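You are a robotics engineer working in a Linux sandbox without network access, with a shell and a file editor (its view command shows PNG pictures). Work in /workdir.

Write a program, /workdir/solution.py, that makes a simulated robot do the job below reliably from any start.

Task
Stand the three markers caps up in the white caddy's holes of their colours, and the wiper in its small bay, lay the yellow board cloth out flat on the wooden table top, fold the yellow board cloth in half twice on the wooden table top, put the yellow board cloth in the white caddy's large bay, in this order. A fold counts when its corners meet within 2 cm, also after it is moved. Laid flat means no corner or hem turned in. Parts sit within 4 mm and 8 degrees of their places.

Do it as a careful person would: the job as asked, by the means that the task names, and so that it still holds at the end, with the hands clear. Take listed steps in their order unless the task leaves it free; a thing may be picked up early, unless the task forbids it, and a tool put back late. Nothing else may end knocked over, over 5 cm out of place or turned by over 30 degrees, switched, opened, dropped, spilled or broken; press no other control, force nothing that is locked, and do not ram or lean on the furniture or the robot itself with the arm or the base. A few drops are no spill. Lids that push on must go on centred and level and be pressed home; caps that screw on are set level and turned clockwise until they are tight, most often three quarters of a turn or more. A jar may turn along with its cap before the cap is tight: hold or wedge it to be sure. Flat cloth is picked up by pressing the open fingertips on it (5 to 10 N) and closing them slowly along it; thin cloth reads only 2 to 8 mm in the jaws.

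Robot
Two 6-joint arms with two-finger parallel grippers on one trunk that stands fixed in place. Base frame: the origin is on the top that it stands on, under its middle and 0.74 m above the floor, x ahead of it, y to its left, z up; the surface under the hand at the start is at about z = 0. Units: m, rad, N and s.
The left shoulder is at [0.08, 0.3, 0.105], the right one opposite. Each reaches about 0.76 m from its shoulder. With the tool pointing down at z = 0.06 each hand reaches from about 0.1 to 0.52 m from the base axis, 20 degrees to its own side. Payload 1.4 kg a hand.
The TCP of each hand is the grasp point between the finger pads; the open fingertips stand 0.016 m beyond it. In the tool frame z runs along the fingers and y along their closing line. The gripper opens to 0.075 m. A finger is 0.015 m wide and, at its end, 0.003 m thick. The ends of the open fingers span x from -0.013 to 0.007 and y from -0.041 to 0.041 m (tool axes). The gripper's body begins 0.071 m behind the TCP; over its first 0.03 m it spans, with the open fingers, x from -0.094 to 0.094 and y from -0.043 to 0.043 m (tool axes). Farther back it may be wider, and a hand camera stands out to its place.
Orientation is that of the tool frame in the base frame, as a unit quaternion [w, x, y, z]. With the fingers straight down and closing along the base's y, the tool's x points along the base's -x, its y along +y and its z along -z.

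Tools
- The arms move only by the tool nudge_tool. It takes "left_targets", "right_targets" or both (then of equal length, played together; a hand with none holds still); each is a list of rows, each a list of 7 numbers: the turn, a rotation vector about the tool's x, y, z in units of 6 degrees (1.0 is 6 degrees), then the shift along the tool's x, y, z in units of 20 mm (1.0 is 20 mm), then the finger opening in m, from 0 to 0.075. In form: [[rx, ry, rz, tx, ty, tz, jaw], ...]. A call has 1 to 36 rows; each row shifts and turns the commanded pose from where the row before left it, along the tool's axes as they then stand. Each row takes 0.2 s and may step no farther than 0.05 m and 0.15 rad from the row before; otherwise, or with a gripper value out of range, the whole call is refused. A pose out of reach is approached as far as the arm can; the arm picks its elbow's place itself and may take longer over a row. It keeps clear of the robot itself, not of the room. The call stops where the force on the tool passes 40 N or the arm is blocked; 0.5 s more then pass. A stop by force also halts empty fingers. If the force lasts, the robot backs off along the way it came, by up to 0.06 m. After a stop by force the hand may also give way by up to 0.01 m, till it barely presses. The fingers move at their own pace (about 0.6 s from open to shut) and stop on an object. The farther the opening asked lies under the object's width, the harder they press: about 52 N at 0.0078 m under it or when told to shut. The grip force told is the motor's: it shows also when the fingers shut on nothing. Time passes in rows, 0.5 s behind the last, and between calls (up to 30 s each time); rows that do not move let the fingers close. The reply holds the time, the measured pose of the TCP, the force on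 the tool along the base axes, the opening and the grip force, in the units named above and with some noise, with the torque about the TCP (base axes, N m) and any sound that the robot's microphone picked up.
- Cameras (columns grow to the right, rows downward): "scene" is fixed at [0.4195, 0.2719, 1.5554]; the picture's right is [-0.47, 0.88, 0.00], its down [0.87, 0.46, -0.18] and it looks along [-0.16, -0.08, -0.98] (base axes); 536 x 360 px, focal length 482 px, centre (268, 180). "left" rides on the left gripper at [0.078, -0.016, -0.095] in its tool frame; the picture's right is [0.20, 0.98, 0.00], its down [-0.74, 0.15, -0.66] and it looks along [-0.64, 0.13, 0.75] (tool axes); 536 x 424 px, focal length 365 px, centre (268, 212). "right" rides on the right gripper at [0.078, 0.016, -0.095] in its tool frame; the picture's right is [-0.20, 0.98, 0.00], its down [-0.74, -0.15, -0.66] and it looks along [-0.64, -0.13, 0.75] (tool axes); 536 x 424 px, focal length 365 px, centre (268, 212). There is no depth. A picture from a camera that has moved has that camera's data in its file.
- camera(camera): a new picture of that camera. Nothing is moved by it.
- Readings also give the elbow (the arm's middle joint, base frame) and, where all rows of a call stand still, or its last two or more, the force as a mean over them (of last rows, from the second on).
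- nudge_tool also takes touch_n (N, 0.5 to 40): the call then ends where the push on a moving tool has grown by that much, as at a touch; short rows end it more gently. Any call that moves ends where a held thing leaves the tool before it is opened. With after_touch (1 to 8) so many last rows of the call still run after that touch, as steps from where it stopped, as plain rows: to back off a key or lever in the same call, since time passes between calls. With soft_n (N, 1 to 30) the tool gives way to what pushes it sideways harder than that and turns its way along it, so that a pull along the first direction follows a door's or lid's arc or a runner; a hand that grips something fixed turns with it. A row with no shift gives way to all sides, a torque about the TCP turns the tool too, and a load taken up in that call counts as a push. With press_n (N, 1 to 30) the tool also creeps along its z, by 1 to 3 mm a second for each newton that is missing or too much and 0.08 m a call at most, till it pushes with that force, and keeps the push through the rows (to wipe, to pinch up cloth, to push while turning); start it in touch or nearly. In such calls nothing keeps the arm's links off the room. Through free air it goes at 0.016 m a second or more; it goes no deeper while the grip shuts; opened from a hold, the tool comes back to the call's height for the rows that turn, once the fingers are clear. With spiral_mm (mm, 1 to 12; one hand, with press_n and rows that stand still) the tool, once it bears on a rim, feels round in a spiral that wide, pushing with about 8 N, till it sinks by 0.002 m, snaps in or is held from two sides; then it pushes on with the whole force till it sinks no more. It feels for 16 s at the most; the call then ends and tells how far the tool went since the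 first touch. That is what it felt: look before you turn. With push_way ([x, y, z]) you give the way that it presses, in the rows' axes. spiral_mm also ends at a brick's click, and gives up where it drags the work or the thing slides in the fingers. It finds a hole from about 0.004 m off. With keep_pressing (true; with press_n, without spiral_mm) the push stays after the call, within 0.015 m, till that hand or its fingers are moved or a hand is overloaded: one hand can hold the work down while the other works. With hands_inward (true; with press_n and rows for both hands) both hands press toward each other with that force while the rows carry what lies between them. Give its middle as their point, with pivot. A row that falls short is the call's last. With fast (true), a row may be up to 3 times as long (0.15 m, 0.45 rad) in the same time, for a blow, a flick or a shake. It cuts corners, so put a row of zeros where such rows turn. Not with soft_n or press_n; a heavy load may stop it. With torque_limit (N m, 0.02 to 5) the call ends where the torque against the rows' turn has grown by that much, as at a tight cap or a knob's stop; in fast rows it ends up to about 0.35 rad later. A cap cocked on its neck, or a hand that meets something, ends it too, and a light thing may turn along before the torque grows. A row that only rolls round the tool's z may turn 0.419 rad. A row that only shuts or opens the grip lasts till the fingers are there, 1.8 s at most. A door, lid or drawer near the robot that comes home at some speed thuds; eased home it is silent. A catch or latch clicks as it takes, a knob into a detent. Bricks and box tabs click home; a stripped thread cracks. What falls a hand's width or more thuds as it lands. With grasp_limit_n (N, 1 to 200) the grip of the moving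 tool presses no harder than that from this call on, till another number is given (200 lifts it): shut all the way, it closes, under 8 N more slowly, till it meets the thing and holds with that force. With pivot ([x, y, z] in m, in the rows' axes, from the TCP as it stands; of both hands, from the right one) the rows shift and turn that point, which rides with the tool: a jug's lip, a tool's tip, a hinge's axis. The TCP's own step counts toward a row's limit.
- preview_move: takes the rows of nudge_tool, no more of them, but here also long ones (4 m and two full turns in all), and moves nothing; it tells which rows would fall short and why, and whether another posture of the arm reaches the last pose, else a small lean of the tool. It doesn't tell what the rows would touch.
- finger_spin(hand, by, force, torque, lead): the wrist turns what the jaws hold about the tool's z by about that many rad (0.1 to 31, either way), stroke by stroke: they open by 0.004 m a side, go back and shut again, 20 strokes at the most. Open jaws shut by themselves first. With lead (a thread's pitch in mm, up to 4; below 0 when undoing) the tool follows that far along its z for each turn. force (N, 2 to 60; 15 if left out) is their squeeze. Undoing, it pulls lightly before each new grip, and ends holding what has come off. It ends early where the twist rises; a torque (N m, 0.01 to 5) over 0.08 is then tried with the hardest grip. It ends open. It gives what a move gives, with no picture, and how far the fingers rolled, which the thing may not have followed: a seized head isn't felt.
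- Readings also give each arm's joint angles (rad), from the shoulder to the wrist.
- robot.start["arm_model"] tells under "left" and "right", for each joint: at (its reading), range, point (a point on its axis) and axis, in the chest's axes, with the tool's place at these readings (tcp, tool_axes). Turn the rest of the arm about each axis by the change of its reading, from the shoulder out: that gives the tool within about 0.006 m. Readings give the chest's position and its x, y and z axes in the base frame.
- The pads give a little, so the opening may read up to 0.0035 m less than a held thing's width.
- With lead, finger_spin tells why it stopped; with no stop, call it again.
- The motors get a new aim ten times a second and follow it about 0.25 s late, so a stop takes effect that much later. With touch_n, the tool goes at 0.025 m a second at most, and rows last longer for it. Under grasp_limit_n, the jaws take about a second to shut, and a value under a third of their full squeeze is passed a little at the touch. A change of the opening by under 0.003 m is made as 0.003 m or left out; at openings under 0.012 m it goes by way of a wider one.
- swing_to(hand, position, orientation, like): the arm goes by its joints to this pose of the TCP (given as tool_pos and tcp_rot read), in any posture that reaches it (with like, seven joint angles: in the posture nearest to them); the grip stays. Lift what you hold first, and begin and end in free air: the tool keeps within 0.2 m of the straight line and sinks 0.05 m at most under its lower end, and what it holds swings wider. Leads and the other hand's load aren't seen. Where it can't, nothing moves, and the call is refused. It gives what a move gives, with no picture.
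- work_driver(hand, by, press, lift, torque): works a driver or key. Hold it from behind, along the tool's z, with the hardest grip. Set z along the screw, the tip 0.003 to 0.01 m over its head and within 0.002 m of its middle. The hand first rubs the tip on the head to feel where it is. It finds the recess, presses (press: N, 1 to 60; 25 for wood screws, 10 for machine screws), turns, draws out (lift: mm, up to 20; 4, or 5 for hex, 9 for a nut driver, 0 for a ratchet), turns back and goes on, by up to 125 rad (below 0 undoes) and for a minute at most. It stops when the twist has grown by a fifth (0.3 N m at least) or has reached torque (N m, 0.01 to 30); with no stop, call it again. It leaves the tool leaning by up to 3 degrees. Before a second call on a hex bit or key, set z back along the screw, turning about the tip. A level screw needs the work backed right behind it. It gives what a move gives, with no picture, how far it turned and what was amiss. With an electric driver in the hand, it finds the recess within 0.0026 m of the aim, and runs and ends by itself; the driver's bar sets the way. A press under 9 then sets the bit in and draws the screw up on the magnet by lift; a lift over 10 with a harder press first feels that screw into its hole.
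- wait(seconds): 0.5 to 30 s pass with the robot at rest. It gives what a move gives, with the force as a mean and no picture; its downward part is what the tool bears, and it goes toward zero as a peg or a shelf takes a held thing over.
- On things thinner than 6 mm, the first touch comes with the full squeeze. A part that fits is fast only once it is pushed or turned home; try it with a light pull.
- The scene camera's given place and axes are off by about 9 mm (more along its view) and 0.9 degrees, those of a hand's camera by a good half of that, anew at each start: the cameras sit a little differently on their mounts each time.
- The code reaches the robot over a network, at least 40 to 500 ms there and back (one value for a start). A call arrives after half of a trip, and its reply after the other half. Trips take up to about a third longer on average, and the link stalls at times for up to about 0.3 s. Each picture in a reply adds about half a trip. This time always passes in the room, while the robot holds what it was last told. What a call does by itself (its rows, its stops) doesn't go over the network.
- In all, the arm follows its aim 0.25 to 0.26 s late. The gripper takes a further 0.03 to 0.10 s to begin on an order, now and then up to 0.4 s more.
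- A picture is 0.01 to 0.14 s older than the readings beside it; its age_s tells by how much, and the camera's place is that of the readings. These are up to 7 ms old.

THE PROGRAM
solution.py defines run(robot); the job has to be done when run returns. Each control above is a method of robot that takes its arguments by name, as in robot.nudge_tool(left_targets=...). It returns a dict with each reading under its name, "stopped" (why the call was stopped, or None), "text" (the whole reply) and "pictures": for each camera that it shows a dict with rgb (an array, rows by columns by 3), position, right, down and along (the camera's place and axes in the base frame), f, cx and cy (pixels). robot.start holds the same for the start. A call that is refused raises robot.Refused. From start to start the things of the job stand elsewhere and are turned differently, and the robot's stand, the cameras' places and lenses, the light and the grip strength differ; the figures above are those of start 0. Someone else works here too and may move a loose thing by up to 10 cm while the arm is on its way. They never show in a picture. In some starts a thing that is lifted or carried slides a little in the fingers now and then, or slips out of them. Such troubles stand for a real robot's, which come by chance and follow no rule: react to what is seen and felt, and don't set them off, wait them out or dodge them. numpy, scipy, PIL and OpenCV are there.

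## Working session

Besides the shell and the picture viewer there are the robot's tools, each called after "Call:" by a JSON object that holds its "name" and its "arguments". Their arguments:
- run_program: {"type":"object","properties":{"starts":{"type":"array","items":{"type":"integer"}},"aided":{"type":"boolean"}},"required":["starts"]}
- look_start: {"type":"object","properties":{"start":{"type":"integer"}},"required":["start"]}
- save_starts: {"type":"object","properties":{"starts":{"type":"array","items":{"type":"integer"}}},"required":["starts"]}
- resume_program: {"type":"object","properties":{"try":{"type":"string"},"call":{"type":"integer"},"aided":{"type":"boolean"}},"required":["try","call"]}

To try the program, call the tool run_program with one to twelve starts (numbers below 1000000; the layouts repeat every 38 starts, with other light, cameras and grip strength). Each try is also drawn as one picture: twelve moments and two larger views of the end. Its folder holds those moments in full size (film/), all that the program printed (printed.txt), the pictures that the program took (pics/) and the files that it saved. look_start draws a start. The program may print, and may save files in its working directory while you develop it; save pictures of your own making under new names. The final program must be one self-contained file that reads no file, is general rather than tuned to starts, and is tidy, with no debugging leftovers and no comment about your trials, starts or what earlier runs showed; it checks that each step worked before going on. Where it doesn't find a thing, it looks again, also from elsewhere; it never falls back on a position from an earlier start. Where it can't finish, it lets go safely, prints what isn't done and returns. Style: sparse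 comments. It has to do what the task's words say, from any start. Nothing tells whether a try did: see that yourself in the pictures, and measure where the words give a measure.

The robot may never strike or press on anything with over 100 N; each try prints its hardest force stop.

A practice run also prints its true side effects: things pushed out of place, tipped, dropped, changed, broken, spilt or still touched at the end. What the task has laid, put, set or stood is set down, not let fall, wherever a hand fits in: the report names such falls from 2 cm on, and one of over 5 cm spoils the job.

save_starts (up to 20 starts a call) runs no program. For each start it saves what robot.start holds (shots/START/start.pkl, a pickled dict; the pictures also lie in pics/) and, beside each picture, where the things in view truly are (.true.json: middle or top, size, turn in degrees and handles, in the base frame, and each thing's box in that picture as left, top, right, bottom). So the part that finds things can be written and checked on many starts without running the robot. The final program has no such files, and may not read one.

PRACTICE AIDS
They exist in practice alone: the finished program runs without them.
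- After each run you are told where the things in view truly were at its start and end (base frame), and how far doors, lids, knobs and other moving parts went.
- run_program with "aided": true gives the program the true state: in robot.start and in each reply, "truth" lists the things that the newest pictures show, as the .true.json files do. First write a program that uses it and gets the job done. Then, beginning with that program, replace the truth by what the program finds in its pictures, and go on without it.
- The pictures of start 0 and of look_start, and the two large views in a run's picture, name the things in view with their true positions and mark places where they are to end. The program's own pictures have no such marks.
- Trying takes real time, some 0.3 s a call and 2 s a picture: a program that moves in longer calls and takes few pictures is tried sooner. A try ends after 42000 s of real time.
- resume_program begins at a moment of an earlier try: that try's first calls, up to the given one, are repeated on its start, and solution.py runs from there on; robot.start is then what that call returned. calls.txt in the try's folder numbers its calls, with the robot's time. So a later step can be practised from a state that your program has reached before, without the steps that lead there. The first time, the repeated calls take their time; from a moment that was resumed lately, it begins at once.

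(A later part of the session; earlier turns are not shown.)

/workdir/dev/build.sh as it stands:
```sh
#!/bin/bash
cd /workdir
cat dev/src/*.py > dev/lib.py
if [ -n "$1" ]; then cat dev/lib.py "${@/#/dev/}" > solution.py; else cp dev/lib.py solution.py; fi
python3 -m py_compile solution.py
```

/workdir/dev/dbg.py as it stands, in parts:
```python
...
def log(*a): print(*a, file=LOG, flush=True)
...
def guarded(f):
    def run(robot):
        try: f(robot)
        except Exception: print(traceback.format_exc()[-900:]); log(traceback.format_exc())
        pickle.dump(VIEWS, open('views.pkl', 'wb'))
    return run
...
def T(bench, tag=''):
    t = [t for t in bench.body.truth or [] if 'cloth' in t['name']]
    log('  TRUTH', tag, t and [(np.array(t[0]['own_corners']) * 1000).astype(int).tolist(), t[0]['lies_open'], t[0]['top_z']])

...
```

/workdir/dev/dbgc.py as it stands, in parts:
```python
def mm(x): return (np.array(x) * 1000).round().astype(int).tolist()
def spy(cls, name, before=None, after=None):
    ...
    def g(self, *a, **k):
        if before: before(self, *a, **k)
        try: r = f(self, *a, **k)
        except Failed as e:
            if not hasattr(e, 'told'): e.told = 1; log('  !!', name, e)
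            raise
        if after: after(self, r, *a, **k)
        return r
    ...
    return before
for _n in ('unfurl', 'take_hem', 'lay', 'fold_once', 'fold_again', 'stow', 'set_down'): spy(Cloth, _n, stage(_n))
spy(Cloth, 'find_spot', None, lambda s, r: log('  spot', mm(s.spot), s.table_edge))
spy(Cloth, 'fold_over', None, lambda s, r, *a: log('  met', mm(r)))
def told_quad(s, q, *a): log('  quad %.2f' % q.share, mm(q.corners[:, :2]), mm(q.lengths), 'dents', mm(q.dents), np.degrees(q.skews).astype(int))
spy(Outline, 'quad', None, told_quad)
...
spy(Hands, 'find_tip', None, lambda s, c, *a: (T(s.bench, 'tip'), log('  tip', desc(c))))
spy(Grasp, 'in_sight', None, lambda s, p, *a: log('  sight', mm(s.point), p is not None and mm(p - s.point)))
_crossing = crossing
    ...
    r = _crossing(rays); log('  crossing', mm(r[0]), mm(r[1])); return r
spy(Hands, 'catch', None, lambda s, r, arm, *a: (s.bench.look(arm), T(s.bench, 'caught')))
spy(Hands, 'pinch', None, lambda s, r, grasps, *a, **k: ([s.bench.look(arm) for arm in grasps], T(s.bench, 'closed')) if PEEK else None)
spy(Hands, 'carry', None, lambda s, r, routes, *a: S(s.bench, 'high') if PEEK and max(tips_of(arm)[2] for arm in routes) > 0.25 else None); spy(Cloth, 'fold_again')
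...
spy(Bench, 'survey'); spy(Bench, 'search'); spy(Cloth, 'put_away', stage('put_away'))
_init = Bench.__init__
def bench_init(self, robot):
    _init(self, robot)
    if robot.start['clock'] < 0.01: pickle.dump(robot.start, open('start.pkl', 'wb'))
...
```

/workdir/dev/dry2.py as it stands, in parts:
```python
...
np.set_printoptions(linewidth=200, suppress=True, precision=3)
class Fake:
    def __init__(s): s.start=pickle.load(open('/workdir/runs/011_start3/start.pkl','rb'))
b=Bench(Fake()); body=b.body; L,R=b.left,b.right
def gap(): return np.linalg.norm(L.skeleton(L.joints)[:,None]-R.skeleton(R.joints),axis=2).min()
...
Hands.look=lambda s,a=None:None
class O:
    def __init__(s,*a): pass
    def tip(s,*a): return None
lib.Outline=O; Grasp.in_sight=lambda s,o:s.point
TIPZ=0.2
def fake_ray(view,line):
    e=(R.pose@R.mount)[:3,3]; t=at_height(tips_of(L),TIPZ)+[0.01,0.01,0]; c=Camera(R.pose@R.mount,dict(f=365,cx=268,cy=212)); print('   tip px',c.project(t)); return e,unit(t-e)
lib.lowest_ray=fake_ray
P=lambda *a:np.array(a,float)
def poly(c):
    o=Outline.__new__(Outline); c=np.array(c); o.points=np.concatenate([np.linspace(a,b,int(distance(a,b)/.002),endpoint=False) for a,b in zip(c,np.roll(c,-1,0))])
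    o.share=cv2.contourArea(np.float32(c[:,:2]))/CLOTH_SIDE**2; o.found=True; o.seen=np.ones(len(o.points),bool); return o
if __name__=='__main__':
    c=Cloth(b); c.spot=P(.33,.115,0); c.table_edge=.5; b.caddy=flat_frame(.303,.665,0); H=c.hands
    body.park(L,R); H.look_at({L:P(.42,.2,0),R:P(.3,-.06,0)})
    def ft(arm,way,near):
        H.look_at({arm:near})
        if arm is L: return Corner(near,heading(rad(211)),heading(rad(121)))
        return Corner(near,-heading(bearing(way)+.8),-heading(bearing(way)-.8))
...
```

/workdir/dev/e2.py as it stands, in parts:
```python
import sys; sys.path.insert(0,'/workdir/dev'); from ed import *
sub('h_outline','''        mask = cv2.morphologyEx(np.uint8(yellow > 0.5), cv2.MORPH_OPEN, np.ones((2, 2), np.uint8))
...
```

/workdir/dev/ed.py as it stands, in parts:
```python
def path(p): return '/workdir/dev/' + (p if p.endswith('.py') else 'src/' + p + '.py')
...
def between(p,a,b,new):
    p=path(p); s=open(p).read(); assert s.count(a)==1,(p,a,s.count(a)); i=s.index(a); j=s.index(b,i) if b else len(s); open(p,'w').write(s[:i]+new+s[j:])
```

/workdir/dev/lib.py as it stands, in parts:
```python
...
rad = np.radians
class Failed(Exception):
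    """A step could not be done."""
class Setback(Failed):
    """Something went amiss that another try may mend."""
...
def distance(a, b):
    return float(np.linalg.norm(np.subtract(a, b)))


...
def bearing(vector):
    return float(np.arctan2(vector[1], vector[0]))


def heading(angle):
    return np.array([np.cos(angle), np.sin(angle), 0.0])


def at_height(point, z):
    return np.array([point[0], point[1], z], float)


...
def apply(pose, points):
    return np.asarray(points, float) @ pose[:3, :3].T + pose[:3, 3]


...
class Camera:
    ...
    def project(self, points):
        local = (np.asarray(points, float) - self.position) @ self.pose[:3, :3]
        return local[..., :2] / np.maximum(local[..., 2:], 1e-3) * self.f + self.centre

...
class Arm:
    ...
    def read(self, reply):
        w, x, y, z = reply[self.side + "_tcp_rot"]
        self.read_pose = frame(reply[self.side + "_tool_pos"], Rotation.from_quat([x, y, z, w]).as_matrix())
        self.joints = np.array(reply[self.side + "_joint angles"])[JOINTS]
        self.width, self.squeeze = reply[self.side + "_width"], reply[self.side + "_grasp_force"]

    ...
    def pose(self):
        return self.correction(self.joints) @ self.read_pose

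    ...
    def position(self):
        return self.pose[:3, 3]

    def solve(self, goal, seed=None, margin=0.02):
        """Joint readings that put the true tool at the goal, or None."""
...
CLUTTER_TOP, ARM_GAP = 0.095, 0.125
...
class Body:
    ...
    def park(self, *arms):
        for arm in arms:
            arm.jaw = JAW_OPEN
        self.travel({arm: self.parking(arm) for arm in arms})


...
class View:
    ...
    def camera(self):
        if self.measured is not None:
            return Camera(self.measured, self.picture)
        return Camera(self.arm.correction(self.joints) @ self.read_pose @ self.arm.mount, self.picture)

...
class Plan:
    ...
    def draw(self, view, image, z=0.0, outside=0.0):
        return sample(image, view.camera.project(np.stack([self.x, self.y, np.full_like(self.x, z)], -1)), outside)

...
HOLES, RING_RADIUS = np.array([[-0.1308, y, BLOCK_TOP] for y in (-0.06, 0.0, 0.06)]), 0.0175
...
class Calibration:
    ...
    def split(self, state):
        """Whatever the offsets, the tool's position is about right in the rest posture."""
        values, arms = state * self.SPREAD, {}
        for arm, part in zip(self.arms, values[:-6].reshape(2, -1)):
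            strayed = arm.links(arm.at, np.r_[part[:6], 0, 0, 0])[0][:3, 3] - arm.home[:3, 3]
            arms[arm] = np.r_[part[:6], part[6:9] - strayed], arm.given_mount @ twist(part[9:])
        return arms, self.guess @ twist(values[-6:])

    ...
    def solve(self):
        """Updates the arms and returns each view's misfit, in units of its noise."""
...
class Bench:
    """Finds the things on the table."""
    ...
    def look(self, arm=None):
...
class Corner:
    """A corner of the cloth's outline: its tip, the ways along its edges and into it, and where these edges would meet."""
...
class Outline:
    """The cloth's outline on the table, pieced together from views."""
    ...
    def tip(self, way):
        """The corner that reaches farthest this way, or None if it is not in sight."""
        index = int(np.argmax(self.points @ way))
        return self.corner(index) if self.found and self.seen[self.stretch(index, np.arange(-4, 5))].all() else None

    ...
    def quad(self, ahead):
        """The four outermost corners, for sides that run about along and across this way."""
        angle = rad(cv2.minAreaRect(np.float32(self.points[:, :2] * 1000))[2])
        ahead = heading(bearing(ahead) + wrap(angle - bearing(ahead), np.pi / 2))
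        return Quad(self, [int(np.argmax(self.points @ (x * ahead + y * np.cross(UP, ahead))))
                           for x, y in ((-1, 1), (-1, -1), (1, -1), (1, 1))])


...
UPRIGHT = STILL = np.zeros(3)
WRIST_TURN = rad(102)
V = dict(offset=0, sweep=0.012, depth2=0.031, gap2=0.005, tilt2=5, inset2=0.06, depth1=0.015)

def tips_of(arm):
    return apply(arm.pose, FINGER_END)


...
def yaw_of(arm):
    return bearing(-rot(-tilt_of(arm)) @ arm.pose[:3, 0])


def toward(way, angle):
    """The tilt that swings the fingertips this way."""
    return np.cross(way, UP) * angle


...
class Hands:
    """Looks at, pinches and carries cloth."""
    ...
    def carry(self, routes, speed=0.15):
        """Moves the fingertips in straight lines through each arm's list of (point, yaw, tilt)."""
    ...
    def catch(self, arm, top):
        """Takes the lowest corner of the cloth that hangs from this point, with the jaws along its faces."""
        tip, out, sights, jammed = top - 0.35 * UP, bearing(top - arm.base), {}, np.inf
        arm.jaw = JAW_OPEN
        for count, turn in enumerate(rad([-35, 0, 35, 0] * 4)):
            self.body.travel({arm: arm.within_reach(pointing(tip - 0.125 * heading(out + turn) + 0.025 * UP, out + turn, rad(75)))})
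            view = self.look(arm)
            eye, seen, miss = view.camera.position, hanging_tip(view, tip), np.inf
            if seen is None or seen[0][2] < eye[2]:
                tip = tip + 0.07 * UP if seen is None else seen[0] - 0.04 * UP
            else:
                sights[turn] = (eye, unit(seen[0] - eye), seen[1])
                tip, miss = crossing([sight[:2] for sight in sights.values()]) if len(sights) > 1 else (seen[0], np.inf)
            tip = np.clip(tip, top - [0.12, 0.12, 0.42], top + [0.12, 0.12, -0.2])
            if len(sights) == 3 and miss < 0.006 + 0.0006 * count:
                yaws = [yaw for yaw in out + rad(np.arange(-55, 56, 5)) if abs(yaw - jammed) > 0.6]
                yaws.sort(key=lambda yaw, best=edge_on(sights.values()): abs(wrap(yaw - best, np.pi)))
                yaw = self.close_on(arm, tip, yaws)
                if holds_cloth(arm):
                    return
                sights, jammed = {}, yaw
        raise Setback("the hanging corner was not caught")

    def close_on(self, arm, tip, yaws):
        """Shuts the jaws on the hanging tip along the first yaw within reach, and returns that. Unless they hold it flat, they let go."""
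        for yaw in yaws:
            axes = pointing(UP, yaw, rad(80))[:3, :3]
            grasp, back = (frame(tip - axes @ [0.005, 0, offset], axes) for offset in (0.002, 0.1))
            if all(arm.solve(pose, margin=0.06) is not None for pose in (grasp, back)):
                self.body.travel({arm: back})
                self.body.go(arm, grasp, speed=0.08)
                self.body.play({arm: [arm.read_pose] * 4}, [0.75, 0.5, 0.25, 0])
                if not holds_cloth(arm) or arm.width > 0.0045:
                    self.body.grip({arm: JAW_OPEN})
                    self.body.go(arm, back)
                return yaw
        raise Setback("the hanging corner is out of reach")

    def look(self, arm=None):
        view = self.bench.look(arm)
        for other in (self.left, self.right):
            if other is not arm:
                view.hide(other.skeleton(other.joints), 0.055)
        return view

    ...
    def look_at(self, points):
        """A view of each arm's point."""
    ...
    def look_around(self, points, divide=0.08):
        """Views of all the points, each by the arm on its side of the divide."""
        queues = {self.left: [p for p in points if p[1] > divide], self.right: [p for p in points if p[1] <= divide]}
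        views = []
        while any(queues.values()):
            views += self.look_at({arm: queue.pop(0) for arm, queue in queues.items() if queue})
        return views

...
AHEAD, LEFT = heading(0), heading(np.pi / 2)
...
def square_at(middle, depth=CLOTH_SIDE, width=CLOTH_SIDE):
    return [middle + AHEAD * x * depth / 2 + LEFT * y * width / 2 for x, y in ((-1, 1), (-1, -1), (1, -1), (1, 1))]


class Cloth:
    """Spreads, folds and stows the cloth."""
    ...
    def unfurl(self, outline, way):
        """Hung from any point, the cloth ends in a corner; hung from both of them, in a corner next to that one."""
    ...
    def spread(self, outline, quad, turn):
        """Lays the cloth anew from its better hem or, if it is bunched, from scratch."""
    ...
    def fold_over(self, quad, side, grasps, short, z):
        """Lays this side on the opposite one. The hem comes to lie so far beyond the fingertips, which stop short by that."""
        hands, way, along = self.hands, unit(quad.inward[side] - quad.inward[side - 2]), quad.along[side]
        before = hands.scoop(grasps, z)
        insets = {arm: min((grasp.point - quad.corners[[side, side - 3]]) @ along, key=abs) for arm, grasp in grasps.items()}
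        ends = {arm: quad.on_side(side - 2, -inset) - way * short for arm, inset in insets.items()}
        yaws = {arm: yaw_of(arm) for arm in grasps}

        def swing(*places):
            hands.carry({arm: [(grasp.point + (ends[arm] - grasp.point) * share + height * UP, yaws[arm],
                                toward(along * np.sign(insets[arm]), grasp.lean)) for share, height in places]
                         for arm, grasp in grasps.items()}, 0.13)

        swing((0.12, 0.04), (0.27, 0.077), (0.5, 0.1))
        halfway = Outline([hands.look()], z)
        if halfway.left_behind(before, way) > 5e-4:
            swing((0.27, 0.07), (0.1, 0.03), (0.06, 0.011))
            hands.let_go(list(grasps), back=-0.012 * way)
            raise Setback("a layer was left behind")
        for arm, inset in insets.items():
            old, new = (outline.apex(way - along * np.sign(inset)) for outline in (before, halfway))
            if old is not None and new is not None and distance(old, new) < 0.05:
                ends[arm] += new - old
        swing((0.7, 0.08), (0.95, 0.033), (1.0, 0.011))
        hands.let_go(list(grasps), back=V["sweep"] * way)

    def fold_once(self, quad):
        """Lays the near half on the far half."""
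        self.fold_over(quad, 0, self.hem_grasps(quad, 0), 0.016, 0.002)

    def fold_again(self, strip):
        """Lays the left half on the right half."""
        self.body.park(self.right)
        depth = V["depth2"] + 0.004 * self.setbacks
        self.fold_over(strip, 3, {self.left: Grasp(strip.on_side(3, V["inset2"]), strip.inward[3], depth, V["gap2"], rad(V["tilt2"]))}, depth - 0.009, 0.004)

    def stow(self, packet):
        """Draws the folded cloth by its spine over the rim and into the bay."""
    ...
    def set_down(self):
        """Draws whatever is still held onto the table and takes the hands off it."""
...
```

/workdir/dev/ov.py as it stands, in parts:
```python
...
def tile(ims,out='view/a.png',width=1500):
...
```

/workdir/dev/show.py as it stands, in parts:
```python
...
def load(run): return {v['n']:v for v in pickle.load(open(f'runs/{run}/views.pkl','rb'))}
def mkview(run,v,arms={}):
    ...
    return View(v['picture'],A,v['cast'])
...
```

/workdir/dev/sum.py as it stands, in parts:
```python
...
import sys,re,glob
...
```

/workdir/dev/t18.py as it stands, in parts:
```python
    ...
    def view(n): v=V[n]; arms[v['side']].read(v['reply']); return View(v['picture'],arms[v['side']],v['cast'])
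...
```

```bash
cd /workdir; cat > dev/e3.py <<'EOF'
import sys; sys.path.insert(0,'/workdir/dev'); from ed import *
sub('dbgc.py',"('unfurl', 'take_hem', 'lay',","('unfurl', 'spread', 'lay',")
sub('dbgc.py',"""spy(Cloth, 'fold_over', None, lambda s, r, *a: log('  met', mm(r)))
""","""spy(Cloth, 'fold_over')
spy(Outline, 'left_behind', None, lambda s, r, *a: (T(BENCH[0], 'halfway'), log('  left behind %.1f cm2' % (r * 1e4))))
spy(Outline, 'apex', None, lambda s, r, *a: log('  apex', r is not None and (r[:2] * 1000).round(1)))
""")
sub('dbgc.py',"'dents', mm(q.dents),","'dents', mm(q.dents), 'blunts', mm(q.blunts),")
between('dbgc.py',"spy(Grasp, 'in_sight'","spy(Hands, 'catch'","""spy(Outline, 'edge', None, lambda s, p, near, *a: log('  sight', mm(near), p is not None and mm(p - near)))
_hanging_tip = hanging_tip
def hanging_tip(view, line):
    r = _hanging_tip(view, line); log('  hanging', mm(line), r and (mm(r[0]), mm(r[1]))); return r
spy(Hands, 'close_on', lambda s, arm, tip, yaws: (T(s.bench, 'hang'), log('  close_on', mm(tip), int(np.degrees(yaws[0])))), lambda s, r, arm, *a: log('  closed_on', int(np.degrees(r)), mm(arm.width)))
spy(Hands, 'hover', None, lambda s, r, *a: T(s.bench, 'hover'))
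""")
sub('dbgc.py',"""lambda s, r, grasps, *a, **k: ([s.bench.look(arm) for arm in grasps], T(s.bench, 'closed'))""","""lambda s, r, grasps, *a, **k: ([s.bench.look(arm) for arm in grasps], T(s.bench, 'closed'), log('  pressed', [mm(g.point) for g in grasps.values()]))""")
sub('dbgc.py',"""    _init(self, robot)
""","""    _init(self, robot); BENCH[:] = [self]
""")
sub('dbgc.py',"_init = Bench.__init__","BENCH = []\n_init = Bench.__init__")
between('dry2.py',"class O:","P=lambda","""class O:
    def __init__(s,*a): pass
    def edge(s,p,*a): return p
    def left_behind(s,*a): return 0
    def apex(s,*a): return None
lib.Outline=O
class Vw:
    def __init__(s): s.camera=Camera(R.pose@R.mount,dict(f=365,cx=268,cy=212))
Hands.look=lambda s,a=None:Vw()
Bench.look=lambda s,a=None:None; Bench.caddy_in=lambda s,v:None
TIPZ=0.2; FLAP=0
def fake_tip(view,line):
    t=at_height(tips_of(L),TIPZ)+[0.01,0.01,0]; e=view.camera.position; print('   tip px',view.camera.project(t),'eye',e); 
    if t[2]<e[2]: t[2]=e[2]-.003
    return t,0.03*abs(np.sin(bearing(t-e)-FLAP))+.004
lib.hanging_tip=fake_tip; L.squeeze=R.squeeze=20
""")
between('dry2.py',"    def ft(arm",None,"""    body.posts=[at_height(p,.139) for p in apply(b.caddy,HOLES)]
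    def ft(arm,way,near):
        H.look_at({arm:near}); return Corner(near,[(near,heading(rad(211))),(near,heading(rad(121)))])
    H.find_tip=ft
    print('unfurl'); c.unfurl(poly([P(.315,.405,0),P(.2,.53,0),P(.08,.46,0),P(.19,.33,0)][::-1]),AHEAD)
    for TIPZ,FLAP in ((0.15,rad(0)),(.15,rad(110)),(0.3,rad(0)),(0.34,rad(110))):
        body.park(L,R); L.jaw=0; H.carry({L:[(c.spot+[.025,0,.56],-.5,UPRIGHT)]}); print('catch',TIPZ); H.catch(R,tips_of(L)); print('yaw',np.degrees(yaw_of(R)))
        reach=heading(rad(80))*.12; middles=[(.43,.19,.34),(.57,.18,.32)]
        H.carry({L:[(m+reach,0.0,UPRIGHT) for m in middles],R:[(m-reach,rad(80),toward(heading(1.2),rad(25))) for m in middles]},.2); print('set_down'); c.set_down()
    print('measure'); H.look_around(square_at(c.spot-.03*AHEAD,.23,.26)); o=poly(square_at(c.spot)[::-1]); q=o.quad(AHEAD)
    print('relay'); c.spread(o,q,0)
    print('fold1'); c.fold_once(q); print('measure'); H.look_around(list(q.corners[2:]-.08*AHEAD),-.1); s=poly(square_at(c.spot+AHEAD*.074,.148)).quad(AHEAD); print('fold2'); c.fold_again(s)
    print('stow'); c.stow(poly(square_at(c.spot+AHEAD*.074-LEFT*.074,.148,.148)).quad(AHEAD))
""")
sub('dry2.py',"c.spot=P(.33,.115,0)","c.spot=P(.333,.122,0)")
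sub('dry2.py',"o=Outline.__new__(Outline)","o=OUT.__new__(OUT)")
sub('dry2.py',"class Fake:","OUT=Outline\nclass Fake:")
EOF
python3 dev/e3.py; dev/build.sh; time python3 dev/dry2.py 2>&1 | cut -c1-200
```

```text
  rows 8 gap 0.562 self 0.093 ('l', [201, 441, 123], [-44, -16, 114, 70, 89, 0], 11) ('r', [259, -282, 123], [4, -16, 114, 70, 89, 0], 11)
  rows 10 gap 0.228 self 0.097 ('l', [393, 201, 108], [16, 27, 69, 82, 89, 0], 0) ('r', [278, -75, 108], [45, 19, 81, 78, 89, 0], 0)
unfurl
  rows 7 gap 0.248 self 0.093 ('r', [259, -282, 123], [4, -16, 114, 70, 89, 0], 11)
  rows 16 gap 0.497 self 0.143 ('l', [304, 406, 30], [-28, 12, 108, 63, 94, 53], 6)
  rows 4 gap 0.593 self 0.215 ('l', [304, 406, 0], [-28, 15, 113, 56, 94, 53], 6)
  rows 2 gap 0.594 self 0.217 ('l', [304, 406, 0], [-28, 15, 113, 56, 94, 53], 6)
  rows 1 gap 0.594 self 0.217 ('l', [304, 406, 0], [-28, 15, 113, 56, 94, 53], 6)
  rows 3 gap 0.594 self 0.209 ('l', [297, 407, 33], [-29, 11, 109, 64, 94, 52], 6)
  rows 23 gap 0.465 self 0.168 ('l', [357, 122, 559], [30, -2, 35, 57, 90, 0], 90)
  rows 12 gap 0.216 self 0.099 ('r', [254, 84, 227], [83, 0, 106, 14, 149, 27], 74)
   tip px [277.297  63.348] eye [0.13  0.057 0.183]
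  rows 6 gap 0.225 self 0.259 ('r', [304, 41, 217], [54, -19, 128, -4, 89, 0], 74)
   tip px [270.124  84.216] eye [ 0.218 -0.052  0.173]
  rows 6 gap 0.293 self 0.263 ('r', [367, 21, 217], [27, 2, 106, 11, 30, -26], 75)
   tip px [270.099  84.129] eye [ 0.351 -0.104  0.173]
  rows 16 gap 0.138 self 0.295 ('r', [285, 132, 216], [82, 27, 72, 45, 167, 55], 80)
  rows 8 gap 0.142 self 0.337 ('r', [382, 131, 199], [70, 27, 82, 8, 158, 26], 80)
  rows 4 gap 0.158 self 0.373 ('r', [382, 131, 199], [70, 27, 82, 8, 158, 26], 80)
  rows 17 gap 0.115 self 0.161 ('l', [596, 329, 319], [-2, 31, 31, 59, 90, -2], 57) ('r', [543, 34, 319], [33, 41, 19, 58, 74, -43], 62)
  rows 15 gap 0.270 self 0.089 ('l', [249, 349, 29], [-11, -3, 126, 57, 89, -11], 0) ('r', [196, 54, 29], [70, 11, 110, 32, 90, -9], 25)
  rows 1 gap 0.270 self 0.089 ('l', [249, 349, 29], [-11, -3, 126, 57, 89, -11], 0)
  rows 3 gap 0.271 self 0.091 ('l', [249, 349, 79], [-11, -6, 117, 69, 89, -11], 0)
  rows 8 gap 0.179 self 0.099 ('l', [386, 166, 108], [22, 29, 67, 83, 89, 0], 0)
  rows 10 gap 0.112 self 0.142 ('l', [374, 148, 29], [21, 30, 84, 70, 94, 52], 6)
  rows 4 gap 0.128 self 0.246 ('l', [374, 148, -1], [21, 32, 89, 64, 94, 52], 6)
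  rows 2 gap 0.128 self 0.254 ('l', [374, 148, -1], [21, 32, 89, 64, 94, 52], 6)
  rows 1 gap 0.128 self 0.254 ('l', [374, 148, -1], [21, 32, 89, 64, 94, 52], 6)
  rows 3 gap 0.128 self 0.241 ('l', [370, 154, 32], [21, 28, 85, 70, 94, 52], 6)
  rows 17 gap 0.126 self 0.170 ('l', [554, 252, 339], [-9, 29, 33, 74, 62, 85], 48) ('r', [554, 41, 339], [33, 35, 30, 46, 74, -44], 68)
  rows 15 gap 0.143 self 0.128 ('l', [203, 252, 11], [-18, -18, 147, 56, 73, 64], 16) ('r', [203, 41, 11], [65, 19, 103, 41, 83, -13], 17)
  rows 4 gap 0.143 self 0.117 ('l', [191, 252, 11], [-20, -21, 149, 57, 74, 62], 17) ('r', [191, 41, 11], [67, 18, 104, 40, 83, -11], 17)
  rows 3 gap 0.143 self 0.111 ('l', [179, 252, 61], [-21, -27, 141, 73, 74, 57], 17) ('r', [179, 41, 61], [69, 14, 98, 51, 83, -10], 17)
  rows 13 gap 0.144 self 0.087 ('l', [201, 441, 123], [-44, -16, 114, 70, 90, 0], 11) ('r', [259, -282, 123], [4, -16, 114, 70, 89, 0], 11)
  rows 20 gap 0.465 self 0.094 ('l', [357, 122, 559], [30, -2, 35, 57, 89, 2], 90)
catch 0.15
  rows 12 gap 0.212 self 0.099 ('r', [254, 84, 227], [83, 0, 106, 14, 149, 27], 74)
   tip px [261.249 -28.157] eye [0.13  0.057 0.183]
  rows 7 gap 0.224 self 0.254 ('r', [304, 41, 158], [54, -15, 140, -19, 89, 0], 75)
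   tip px [273.112 100.148] eye [ 0.218 -0.052  0.114]
  rows 7 gap 0.311 self 0.254 ('r', [367, 21, 167], [27, 4, 115, 0, 30, -26], 75)
   tip px [270.1    84.127] eye [ 0.351 -0.104  0.123]
  rows 6 gap 0.313 self 0.253 ('r', [304, 41, 167], [54, -16, 138, -16, 89, 0], 75)
   tip px [270.105  84.125] eye [ 0.218 -0.052  0.123]
  rows 6 gap 0.240 self 0.258 ('r', [264, 94, 167], [81, 3, 116, 0, 148, 25], 75)
   tip px [270.114  84.125] eye [0.14  0.067 0.123]
  rows 5 gap 0.137 self 0.338 ('r', [285, 132, 166], [82, 28, 82, 34, 167, 55], 80)
  rows 8 gap 0.141 self 0.343 ('r', [382, 131, 149], [70, 29, 90, -1, 158, 26], 80)
  rows 4 gap 0.204 self 0.374 ('r', [382, 131, 149], [70, 29, 90, -1, 158, 26], 80)
yaw -0.2273969520382111
  rows 17 gap 0.124 self 0.160 ('l', [590, 298, 319], [0, 28, 36, 57, 89, 0], 57) ('r', [549, 61, 319], [35, 35, 35, 42, 75, -41], 67)
set_down
  rows 20 gap 0.124 self 0.109 ('l', [249, 216, 39], [19, -2, 122, 59, 89, 19], 0) ('r', [216, 27, 39], [66, 31, 80, 68, 89, -19], 0)
  rows 1 gap 0.124 self 0.109 ('l', [249, 216, 39], [19, -2, 122, 59, 89, 19], 0) ('r', [216, 27, 39], [66, 31, 80, 68, 89, -19], 0)
  rows 3 gap 0.124 self 0.110 ('l', [249, 216, 89], [19, -4, 113, 71, 89, 19], 0) ('r', [216, 27, 89], [66, 30, 69, 79, 89, -19], 0)
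  rows 13 gap 0.130 self 0.093 ('l', [201, 441, 123], [-44, -16, 114, 70, 90, 0], 11) ('r', [259, -282, 123], [4, -16, 114, 70, 89, 0], 11)
  rows 20 gap 0.465 self 0.094 ('l', [357, 122, 559], [30, -2, 35, 57, 89, 2], 90)
catch 0.15
  rows 12 gap 0.212 self 0.099 ('r', [254, 84, 227], [83, 0, 106, 14, 149, 27], 74)
   tip px [261.249 -28.157] eye [0.13  0.057 0.183]
  rows 7 gap 0.224 self 0.254 ('r', [304, 41, 158], [54, -15, 140, -19, 89, 0], 75)
   tip px [273.112 100.148] eye [ 0.218 -0.052  0.114]
  rows 7 gap 0.311 self 0.254 ('r', [367, 21, 167], [27, 4, 115, 0, 30, -26], 75)
   tip px [270.1    84.127] eye [ 0.351 -0.104  0.123]
  rows 6 gap 0.313 self 0.253 ('r', [304, 41, 167], [54, -16, 138, -16, 89, 0], 75)
   tip px [270.105  84.125] eye [ 0.218 -0.052  0.123]
  rows 6 gap 0.240 self 0.258 ('r', [264, 94, 167], [81, 3, 116, 0, 148, 25], 75)
   tip px [270.114  84.125] eye [0.14  0.067 0.123]
  rows 17 gap 0.201 self 0.301 ('r', [395, 54, 166], [26, 29, 81, 37, 11, -57], 80)
  rows 8 gap 0.331 self 0.341 ('r', [363, 145, 149], [38, 30, 89, 0, 20, -27], 80)
  rows 4 gap 0.331 self 0.373 ('r', [363, 145, 149], [38, 30, 89, 0, 20, -27], 80)
yaw 109.77290487969647
  rows 14 gap 0.230 self 0.159 ('l', [590, 298, 319], [0, 28, 36, 57, 89, 0], 57) ('r', [549, 61, 319], [35, 35, 35, 42, 75, -41], 67)
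set_down
  rows 20 gap 0.124 self 0.109 ('l', [249, 216, 39], [19, -2, 122, 59, 89, 19], 0) ('r', [216, 27, 39], [66, 31, 80, 68, 89, -19], 0)
  rows 1 gap 0.124 self 0.109 ('l', [249, 216, 39], [19, -2, 122, 59, 89, 19], 0) ('r', [216, 27, 39], [66, 31, 80, 68, 89, -19], 0)
  rows 3 gap 0.124 self 0.110 ('l', [249, 216, 89], [19, -4, 113, 71, 89, 19], 0) ('r', [216, 27, 89], [66, 30, 69, 79, 89, -19], 0)
  rows 13 gap 0.130 self 0.093 ('l', [201, 441, 123], [-44, -16, 114, 70, 90, 0], 11) ('r', [259, -282, 123], [4, -16, 114, 70, 89, 0], 11)
  rows 20 gap 0.465 self 0.094 ('l', [357, 122, 559], [30, -2, 35, 57, 89, 2], 90)
catch 0.3
  rows 12 gap 0.212 self 0.099 ('r', [254, 84, 227], [83, 0, 106, 14, 149, 27], 74)
   tip px [301.964 204.   ] eye [0.13  0.057 0.183]
  rows 6 gap 0.209 self 0.287 ('r', [304, 41, 317], [54, -16, 104, 17, 89, 0], 75)
   tip px [270.115  84.17 ] eye [ 0.218 -0.052  0.273]
  rows 6 gap 0.219 self 0.289 ('r', [367, 21, 317], [27, 4, 80, 34, 30, -26], 75)
   tip px [270.098  84.132] eye [ 0.351 -0.104  0.273]
  rows 16 gap 0.074 self 0.245 ('r', [285, 132, 316], [82, 40, 26, 78, 167, 55], 80)
  rows 8 gap 0.068 self 0.283 ('r', [382, 131, 299], [70, 30, 54, 33, 158, 26], 80)
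  rows 4 gap 0.068 self 0.339 ('r', [382, 131, 299], [70, 30, 54, 33, 158, 26], 80)
yaw -0.2270087926769778
  rows 16 gap 0.062 self 0.160 ('l', [590, 298, 319], [0, 28, 36, 57, 89, 0], 57) ('r', [549, 61, 319], [35, 35, 35, 42, 75, -41], 67)
set_down
  rows 20 gap 0.124 self 0.109 ('l', [249, 216, 39], [19, -2, 122, 59, 89, 19], 0) ('r', [216, 27, 39], [66, 31, 80, 68, 89, -19], 0)
  rows 1 gap 0.124 self 0.109 ('l', [249, 216, 39], [19, -2, 122, 59, 89, 19], 0) ('r', [216, 27, 39], [66, 31, 80, 68, 89, -19], 0)
  rows 3 gap 0.124 self 0.110 ('l', [249, 216, 89], [19, -4, 113, 71, 89, 19], 0) ('r', [216, 27, 89], [66, 30, 69, 79, 89, -19], 0)
  rows 13 gap 0.130 self 0.093 ('l', [201, 441, 123], [-44, -16, 114, 70, 90, 0], 11) ('r', [259, -282, 123], [4, -16, 114, 70, 89, 0], 11)
  rows 20 gap 0.465 self 0.094 ('l', [357, 122, 559], [30, -2, 35, 57, 89, 2], 90)
catch 0.34
  rows 12 gap 0.212 self 0.099 ('r', [254, 84, 227], [83, 0, 106, 14, 149, 27], 74)
   tip px [309.807 248.726] eye [0.13  0.057 0.183]
  rows 6 gap 0.196 self 0.292 ('r', [304, 41, 357], [54, -13, 92, 26, 89, 0], 75)
   tip px [270.125  84.216] eye [ 0.218 -0.052  0.313]
  rows 6 gap 0.197 self 0.292 ('r', [367, 21, 357], [27, 8, 66, 45, 30, -26], 75)
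   tip px [270.097  84.135] eye [ 0.351 -0.104  0.313]
  rows 4 gap 0.241 self 0.277 ('r', [388, 52, 356], [26, 32, 33, 64, 15, -39], 80)
  rows 8 gap 0.184 self 0.284 ('r', [364, 145, 339], [38, 30, 46, 36, 25, -21], 80)
  rows 4 gap 0.184 self 0.322 ('r', [364, 145, 339], [38, 30, 46, 36, 25, -21], 80)
yaw 104.76964581290773
  rows 13 gap 0.185 self 0.160 ('l', [590, 298, 319], [0, 28, 36, 57, 89, 0], 57) ('r', [549, 61, 319], [35, 35, 35, 42, 75, -41], 67)
set_down
  rows 20 gap 0.124 self 0.109 ('l', [249, 216, 39], [19, -2, 122, 59, 89, 19], 0) ('r', [216, 27, 39], [66, 31, 80, 68, 89, -19], 0)
  rows 1 gap 0.124 self 0.109 ('l', [249, 216, 39], [19, -2, 122, 59, 89, 19], 0) ('r', [216, 27, 39], [66, 31, 80, 68, 89, -19], 0)
  rows 3 gap 0.124 self 0.110 ('l', [249, 216, 89], [19, -4, 113, 71, 89, 19], 0) ('r', [216, 27, 89], [66, 30, 69, 79, 89, -19], 0)
measure
  rows 14 gap 0.125 self 0.093 ('l', [257, 251, 108], [26, -12, 115, 76, 90, -69], 0) ('r', [173, -29, 108], [67, 14, 87, 77, 89, 0], 0)
  rows 13 gap 0.155 self 0.139 ('l', [391, 249, 108], [8, 24, 74, 80, 89, 0], 0) ('r', [378, -33, 108], [39, 35, 56, 78, 90, 0], 9)
relay
  rows 15 gap 0.228 self 0.144 ('l', [472, 224, 29], [8, 41, 65, 77, 72, -80], 18) ('r', [472, 19, 29], [32, 60, 32, 76, 62, -53], 29)
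  rows 4 gap 0.228 self 0.271 ('l', [472, 224, -1], [8, 42, 71, 70, 72, -80], 18) ('r', [472, 19, -1], [32, 58, 42, 67, 62, -53], 29)
  rows 2 gap 0.228 self 0.290 ('l', [472, 224, -1], [8, 42, 71, 70, 72, -80], 18) ('r', [472, 19, -1], [32, 58, 42, 67, 62, -53], 29)
  rows 1 gap 0.228 self 0.290 ('l', [472, 224, -1], [8, 42, 71, 70, 72, -80], 18) ('r', [472, 19, -1], [32, 58, 42, 67, 62, -53], 29)
  rows 3 gap 0.228 self 0.271 ('l', [465, 224, 32], [8, 39, 68, 76, 72, -80], 18) ('r', [465, 19, 32], [32, 57, 37, 73, 62, -52], 29)
  rows 13 gap 0.227 self 0.240 ('l', [554, 224, 339], [7, 26, 31, 74, 72, -80], 49) ('r', [554, 19, 339], [31, 33, 33, 48, 74, -54], 65)
  rows 15 gap 0.172 self 0.132 ('l', [203, 224, 11], [24, -25, 145, 52, 74, -63], 17) ('r', [203, 19, 11], [65, 14, 109, 40, 82, -22], 17)
  rows 4 gap 0.170 self 0.122 ('l', [191, 224, 11], [26, -28, 146, 53, 74, -61], 17) ('r', [191, 19, 11], [66, 13, 110, 39, 83, -20], 17)
  rows 3 gap 0.169 self 0.107 ('l', [179, 224, 61], [29, -33, 137, 67, 75, -58], 17) ('r', [179, 19, 61], [68, 9, 103, 50, 83, -18], 17)
fold1
  rows 5 gap 0.169 self 0.112 ('l', [190, 224, 28], [29, -33, 145, 56, 76, -59], 17) ('r', [190, 19, 28], [69, 10, 110, 41, 87, -20], 17)
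  rows 4 gap 0.169 self 0.117 ('l', [190, 224, -2], [29, -31, 152, 48, 76, -59], 17) ('r', [190, 19, -2], [69, 13, 115, 34, 87, -20], 17)
  rows 2 gap 0.169 self 0.119 ('l', [190, 224, -2], [29, -31, 152, 48, 76, -59], 17) ('r', [190, 19, -2], [69, 13, 115, 34, 87, -20], 17)
  rows 1 gap 0.169 self 0.119 ('l', [190, 224, -2], [29, -31, 152, 48, 76, -59], 17) ('r', [190, 19, -2], [69, 13, 115, 34, 87, -20], 17)
  rows 3 gap 0.169 self 0.117 ('l', [197, 224, 31], [27, -32, 144, 56, 76, -61], 17) ('r', [197, 19, 31], [68, 11, 109, 41, 87, -21], 17)
  rows 7 gap 0.172 self 0.133 ('l', [324, 224, 99], [14, -1, 106, 70, 73, -75], 17) ('r', [324, 19, 99], [49, 27, 72, 67, 79, -39], 17)
  rows 8 gap 0.184 self 0.242 ('l', [464, 224, 10], [9, 31, 84, 60, 73, -80], 17) ('r', [464, 19, 10], [37, 58, 38, 72, 76, -51], 17)
  rows 4 gap 0.191 self 0.252 ('l', [476, 224, 10], [9, 34, 80, 62, 73, -80], 17) ('r', [476, 19, 10], [36, 65, 24, 79, 76, -52], 17)
  rows 3 gap 0.194 self 0.249 ('l', [488, 224, 60], [8, 36, 65, 74, 73, -81], 17) ('r', [488, 19, 60], [35, 55, 33, 72, 76, -53], 22)
measure
  rows 14 gap 0.213 self 0.093 ('r', [259, -282, 123], [4, -16, 114, 70, 89, 0], 11)
  rows 9 gap 0.259 self 0.157 ('l', [362, 1, 108], [44, 38, 51, 80, 90, 0], 9)
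  rows 8 gap 0.280 self 0.142 ('l', [373, 265, 108], [6, 20, 80, 79, 89, 0], 0)
fold2
  rows 1 gap 0.551 self 0.093 ('r', [259, -282, 123], [4, -16, 114, 70, 89, 0], 11)
  rows 4 gap 0.554 self 0.145 ('l', [420, 256, 29], [3, 32, 81, 65, 85, 3], 4)
  rows 4 gap 0.554 self 0.184 ('l', [420, 256, -1], [3, 33, 86, 59, 85, 3], 4)
  rows 2 gap 0.556 self 0.195 ('l', [420, 256, -1], [3, 33, 86, 59, 85, 3], 4)
  rows 1 gap 0.556 self 0.195 ('l', [420, 256, -1], [3, 33, 86, 59, 85, 3], 4)
  rows 3 gap 0.547 self 0.182 ('l', [420, 249, 32], [4, 32, 80, 66, 85, 4], 4)
  rows 7 gap 0.422 self 0.163 ('l', [420, 133, 99], [22, 37, 56, 83, 89, 22], 2)
  rows 8 gap 0.291 self 0.169 ('l', [420, -3, 10], [36, 59, 38, 80, 89, 36], 2)
  rows 4 gap 0.280 self 0.199 ('l', [420, -15, 10], [37, 63, 29, 84, 89, 37], 2)
  rows 3 gap 0.275 self 0.208 ('l', [420, -27, 60], [38, 53, 36, 79, 89, 38], 10)
stow
  rows 20 gap 0.277 self 0.132 ('l', [275, 562, 108], [-50, 25, 72, 81, 89, 0], 0)
  rows 17 gap 0.419 self 0.131 ('l', [406, 115, 30], [21, 35, 77, 64, 82, 22], 8)
  rows 4 gap 0.420 self 0.207 ('l', [406, 115, 0], [21, 36, 81, 58, 82, 22], 8)
  rows 2 gap 0.421 self 0.218 ('l', [406, 115, 0], [21, 36, 81, 58, 82, 22], 8)
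  rows 4 gap 0.411 self 0.219 ('l', [406, 105, 0], [23, 37, 80, 59, 82, 23], 8)
  rows 3 gap 0.410 self 0.206 ('l', [406, 105, 33], [23, 35, 75, 65, 82, 23], 8)
  rows 20 gap 0.411 self 0.161 ('l', [359, 634, 59], [-43, 49, 44, 83, 90, -43], 2)
  rows 7 gap 0.600 self 0.214 ('l', [359, 714, 18], [-49, 58, 37, 73, 90, -49], 9)
  rows 1 gap 0.600 self 0.250 ('l', [359, 714, 18], [-49, 58, 37, 73, 90, -49], 9)
  rows 3 gap 0.600 self 0.231 ('l', [359, 714, 67], [-49, 59, 25, 83, 90, -49], 12)
real	0m11.585s
user	0m11.700s
sys	0m0.073s
```

```bash
cd /workdir; cat > dev/e4.py <<'EOF'
import sys; sys.path.insert(0,'/workdir/dev'); from ed import *
sub('i_hands',"rad([-35, 0, 35, 0] * 4)","rad([-25, 10, 45, 10] * 4)")
sub('i_hands',"rad(np.arange(-55, 56, 5))","rad(np.arange(-45, 56, 5))")
sub('i_hands',"""            if all(arm.solve(pose, margin=0.06) is not None for pose in (grasp, back)):
""","""            postures = [arm.solve(pose, margin=0.06) for pose in (grasp, back)]
            if all(joints is not None and self.body.gap(self.left.joints, joints) > ARM_GAP for joints in postures):
""")
EOF
python3 dev/e4.py; dev/build.sh; python3 dev/dry2.py 2>&1 | grep "^yaw\|catch\|Error\|Setback"; python3 dev/sum.py 052 28 30; grep -n "camera\|TRUTH measured" runs/052_start28/log.txt | awk -F: '$1>0' | tail -32 | cut -c1-150
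```

```text
catch 0.15
yaw 9.774734152425907
catch 0.15
yaw 109.77290486059817
catch 0.3
yaw 29.773154058380985
catch 0.34
yaw 104.76964016355303
28 move !pick_marker a thing has moved t294 [0.29] unfurl@163 lay@195 [0.81] take_hem@210 lay@234 [0.99] take_hem@250 !pinch the right hand cannot reach [ 0. set_down@268 [0.99] take_hem@281 lay@290 [1.0] fold_once@308 take_hem@308 !take_hem the fingers closed on nothing set_down@331 [1.0] fold_once@345 take_hem@345 [0.53] fold_again@365 [0.28] stow@387 [0.29]
30 t226 [0.29] unfurl@139 lay@175 [0.81] take_hem@190 lay@214 [0.98] take_hem@230 lay@246 [0.98] take_hem@262 lay@271 [1.0] take_hem@284 lay@293 [1.0] fold_once@310 take_hem@310 [0.5] fold_again@330 !fold_again only one layer was caught set_down@338 [0.5] fold_again@346 [0.26] stow@364 [0.26]
556:331 camera right
563:335 camera left
564:336 camera right
566:338 camera left
567:339 camera right
569:341 camera left
571:343 camera right
573:345 camera left
574:  TRUTH measured [[[473, 297, 1], [493, 5, 7], [201, -11, 1], [180, 269, 1]], 1.0, 0.008]
582:347 camera left
584:348 camera right
590:353 camera left
591:354 camera right
594:356 camera left
595:357 camera right
601:362 camera left
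602:363 camera right
604:365 camera left
605:  TRUTH measured [[[466, 293, 1], [469, 1, 6], [502, 13, 1], [481, 272, 5]], 0.53, 0.02]
611:368 camera left
617:373 camera left
620:375 camera left
627:381 camera right
630:384 camera left
633:387 camera right
634:  TRUTH measured [[[474, 41, 31], [469, 12, 5], [501, 18, 1], [507, 22, 0]], 0.28, 0.032]
639:389 camera left
645:394 camera left
652:400 camera left
654:402 camera left
656:404 camera left
657:  TRUTH measured [[[431, 618, 18], [411, 592, 10], [445, 602, 6], [451, 608, 6]], 0.29, 0.025]
```

```bash
cd /workdir; python3 - <<'EOF'
import sys; sys.path.insert(0,'dev'); from show import *
ims=[]
for run,ns in (('052_start28',(362,363,384)),('052_start30',None)):
    V=load(run)
    if ns is None:
        ks=[n for n in V if 322<n<=330 and V[n]['side']]+[n for n in V if 356<n<=364 and V[n]['side']]; print(ks); ns=[ks[0],ks[1],ks[-1]]
    for n in ns:
        im=draw(V[n],1.2,[]); ims.append(im)
tile(ims,width=1950)
EOF
grep "TRUTH measured" runs/052_start30/log.txt | tail -4
```

```text
[327, 328, 330, 362, 364]
  TRUTH measured [[[463, -33, 1], [484, -22, 3], [464, 264, 19], [450, 253, 8]], 0.5, 0.019]
  TRUTH measured [[[468, -16, 1], [488, -5, 2], [462, 282, 2], [442, 264, 8]], 0.5, 0.015]
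  TRUTH measured [[[465, 1, 1], [485, 16, 4], [488, 6, 14], [454, 44, 19]], 0.26, 0.024]
  TRUTH measured [[[425, 594, 6], [443, 608, 8], [444, 605, 16], [415, 646, 24]], 0.26, 0.031]
```

View /workdir/view/a.png

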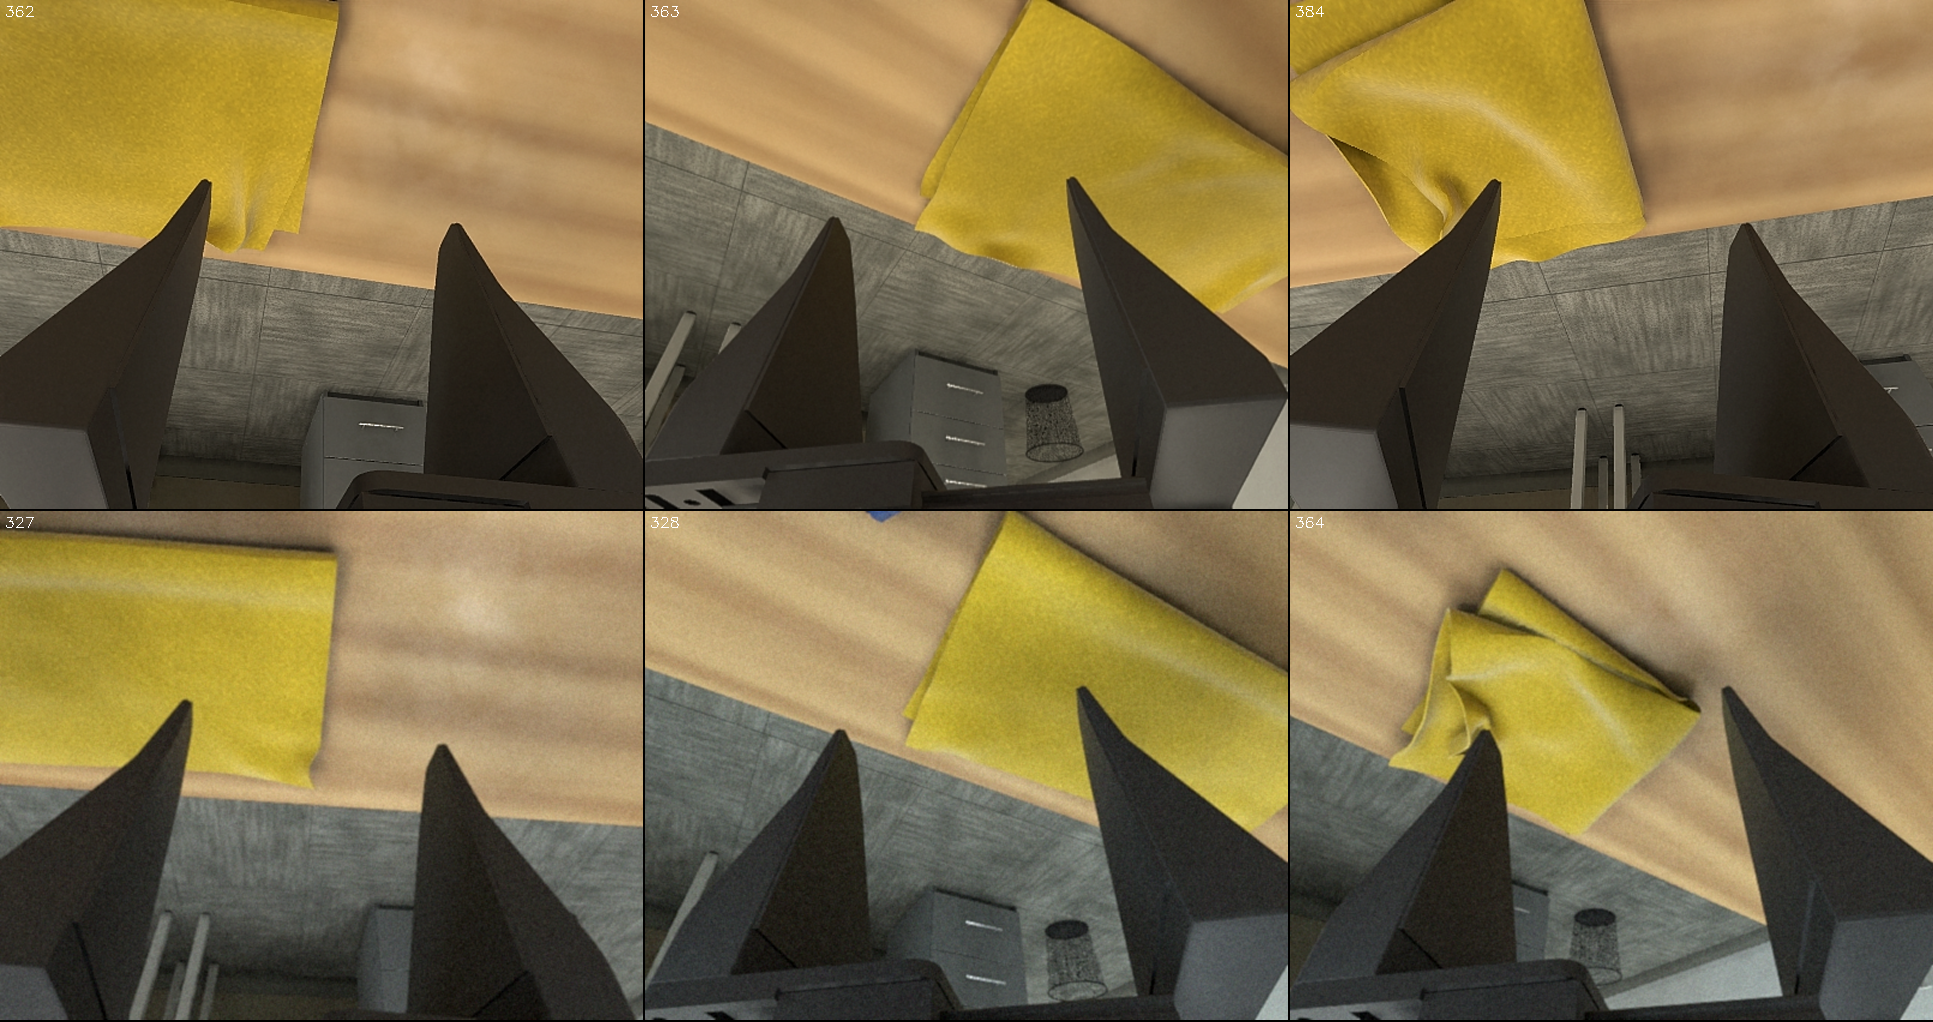

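```bash
cd /workdir; cat > dev/e5.py <<'EOF'
import sys; sys.path.insert(0,'/workdir/dev'); from ed import *
sub('j_cloth',"""        swing((0.12, 0.04), (0.27, 0.077), (0.5, 0.1))
""","""        swing((0.12, 0.04))
        V["peek"](self, grasps)
        swing((0.27, 0.077), (0.5, 0.1))
""")
sub('j_cloth',"""depth = V["depth2"] + 0.004 * self.setbacks""","""depth = V["depth2"]""")
sub('j_cloth',"""depth - 0.009, 0.004)""","""max(depth - 0.009, 0.016), 0.004)""")
sub('i_hands',"depth1=0.015)","depth1=0.015, peek=lambda *a: None)")
EOF
python3 dev/e5.py; cat > dev/exp_s2.py <<'EOF'
import random, os
random.seed(os.urandom(8))
c = random.choice
def variant(cls, name, **options):
    f = getattr(cls, name)
    def g(self, *a):
        new = {k: c(v) for k, v in options.items()}; V.update(new); log('VARIANT', name, new)
        return f(self, *a)
    setattr(cls, name, g)
variant(Cloth, 'unfurl', offset=[0, 40, -40])
variant(Cloth, 'fold_once', sweep=[0, 0.012, 0.02], depth1=[0.012, 0.015])
variant(Cloth, 'fold_again', sweep=[0, 0.02, 0.035], depth2=[0.015, 0.02, 0.025, 0.031], gap2=[0.005, 0.009], tilt2=[7, 11], inset2=[0.06, 0.08])
V['peek'] = lambda s, grasps: ([s.bench.look(arm) for arm in grasps], T(s.bench, 'lifted'))
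_stow = Cloth.stow
def stow(self, packet):
    if self.body.reply['clock'] < 520:
        log('  redo'); self.setbacks = 4; raise Setback('redo')
    return _stow(self, packet)
Cloth.stow = stow
_measure = Hands.measure
def measure(self, *a):
    if self.body.reply['clock'] > 760: raise Failed('time')
    return _measure(self, *a)
Hands.measure = measure
run = guarded(run)
EOF
dev/build.sh dbg.py dbgc.py exp_s2.py; python3 dev/dry2.py 2>&1 | tail -1 | cut -c1-100
```

```text
  rows 3 gap 0.600 self 0.231 ('l', [359, 714, 67], [-49, 59, 25, 83, 90, -49], 12)
```

```bash
cd /workdir; cat > dev/t48.py <<'EOF'
import sys,re,glob; sys.path.insert(0,'dev'); from show import *
E=[]
for d in sorted(glob.glob('runs/052_start*')):
    run=d[5:]; V=load(run); L=open(f'runs/{run}/log.txt').read().splitlines()
    for i,l in enumerate(L):
        if 'crossing' in l:
            n=int(L[i-1].split()[0]); v=mkview(run,V[n]); t=[x for x in V[n]['truth'] if 'cloth' in x['name']]
            if not t: continue
            Cn=np.array(t[0]['own_corners']); tip=Cn[Cn[:,2].argmin()]
            if tip[2]<v.camera.position[2]: continue
            r=hanging_tip(v,tip); E.append(np.nan if r is None else distance(r[0],tip)*1000)
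E=np.array(E); print(len(E),np.isnan(E).sum(),np.nanpercentile(E,[25,50,75,90,97]).round(1))
EOF
time python3 dev/t48.py
```

```text
169 2 [ 2.4  4.2  6.5 12.4 31.4]
real	0m13.155s
user	0m10.905s
sys	0m2.064s
```

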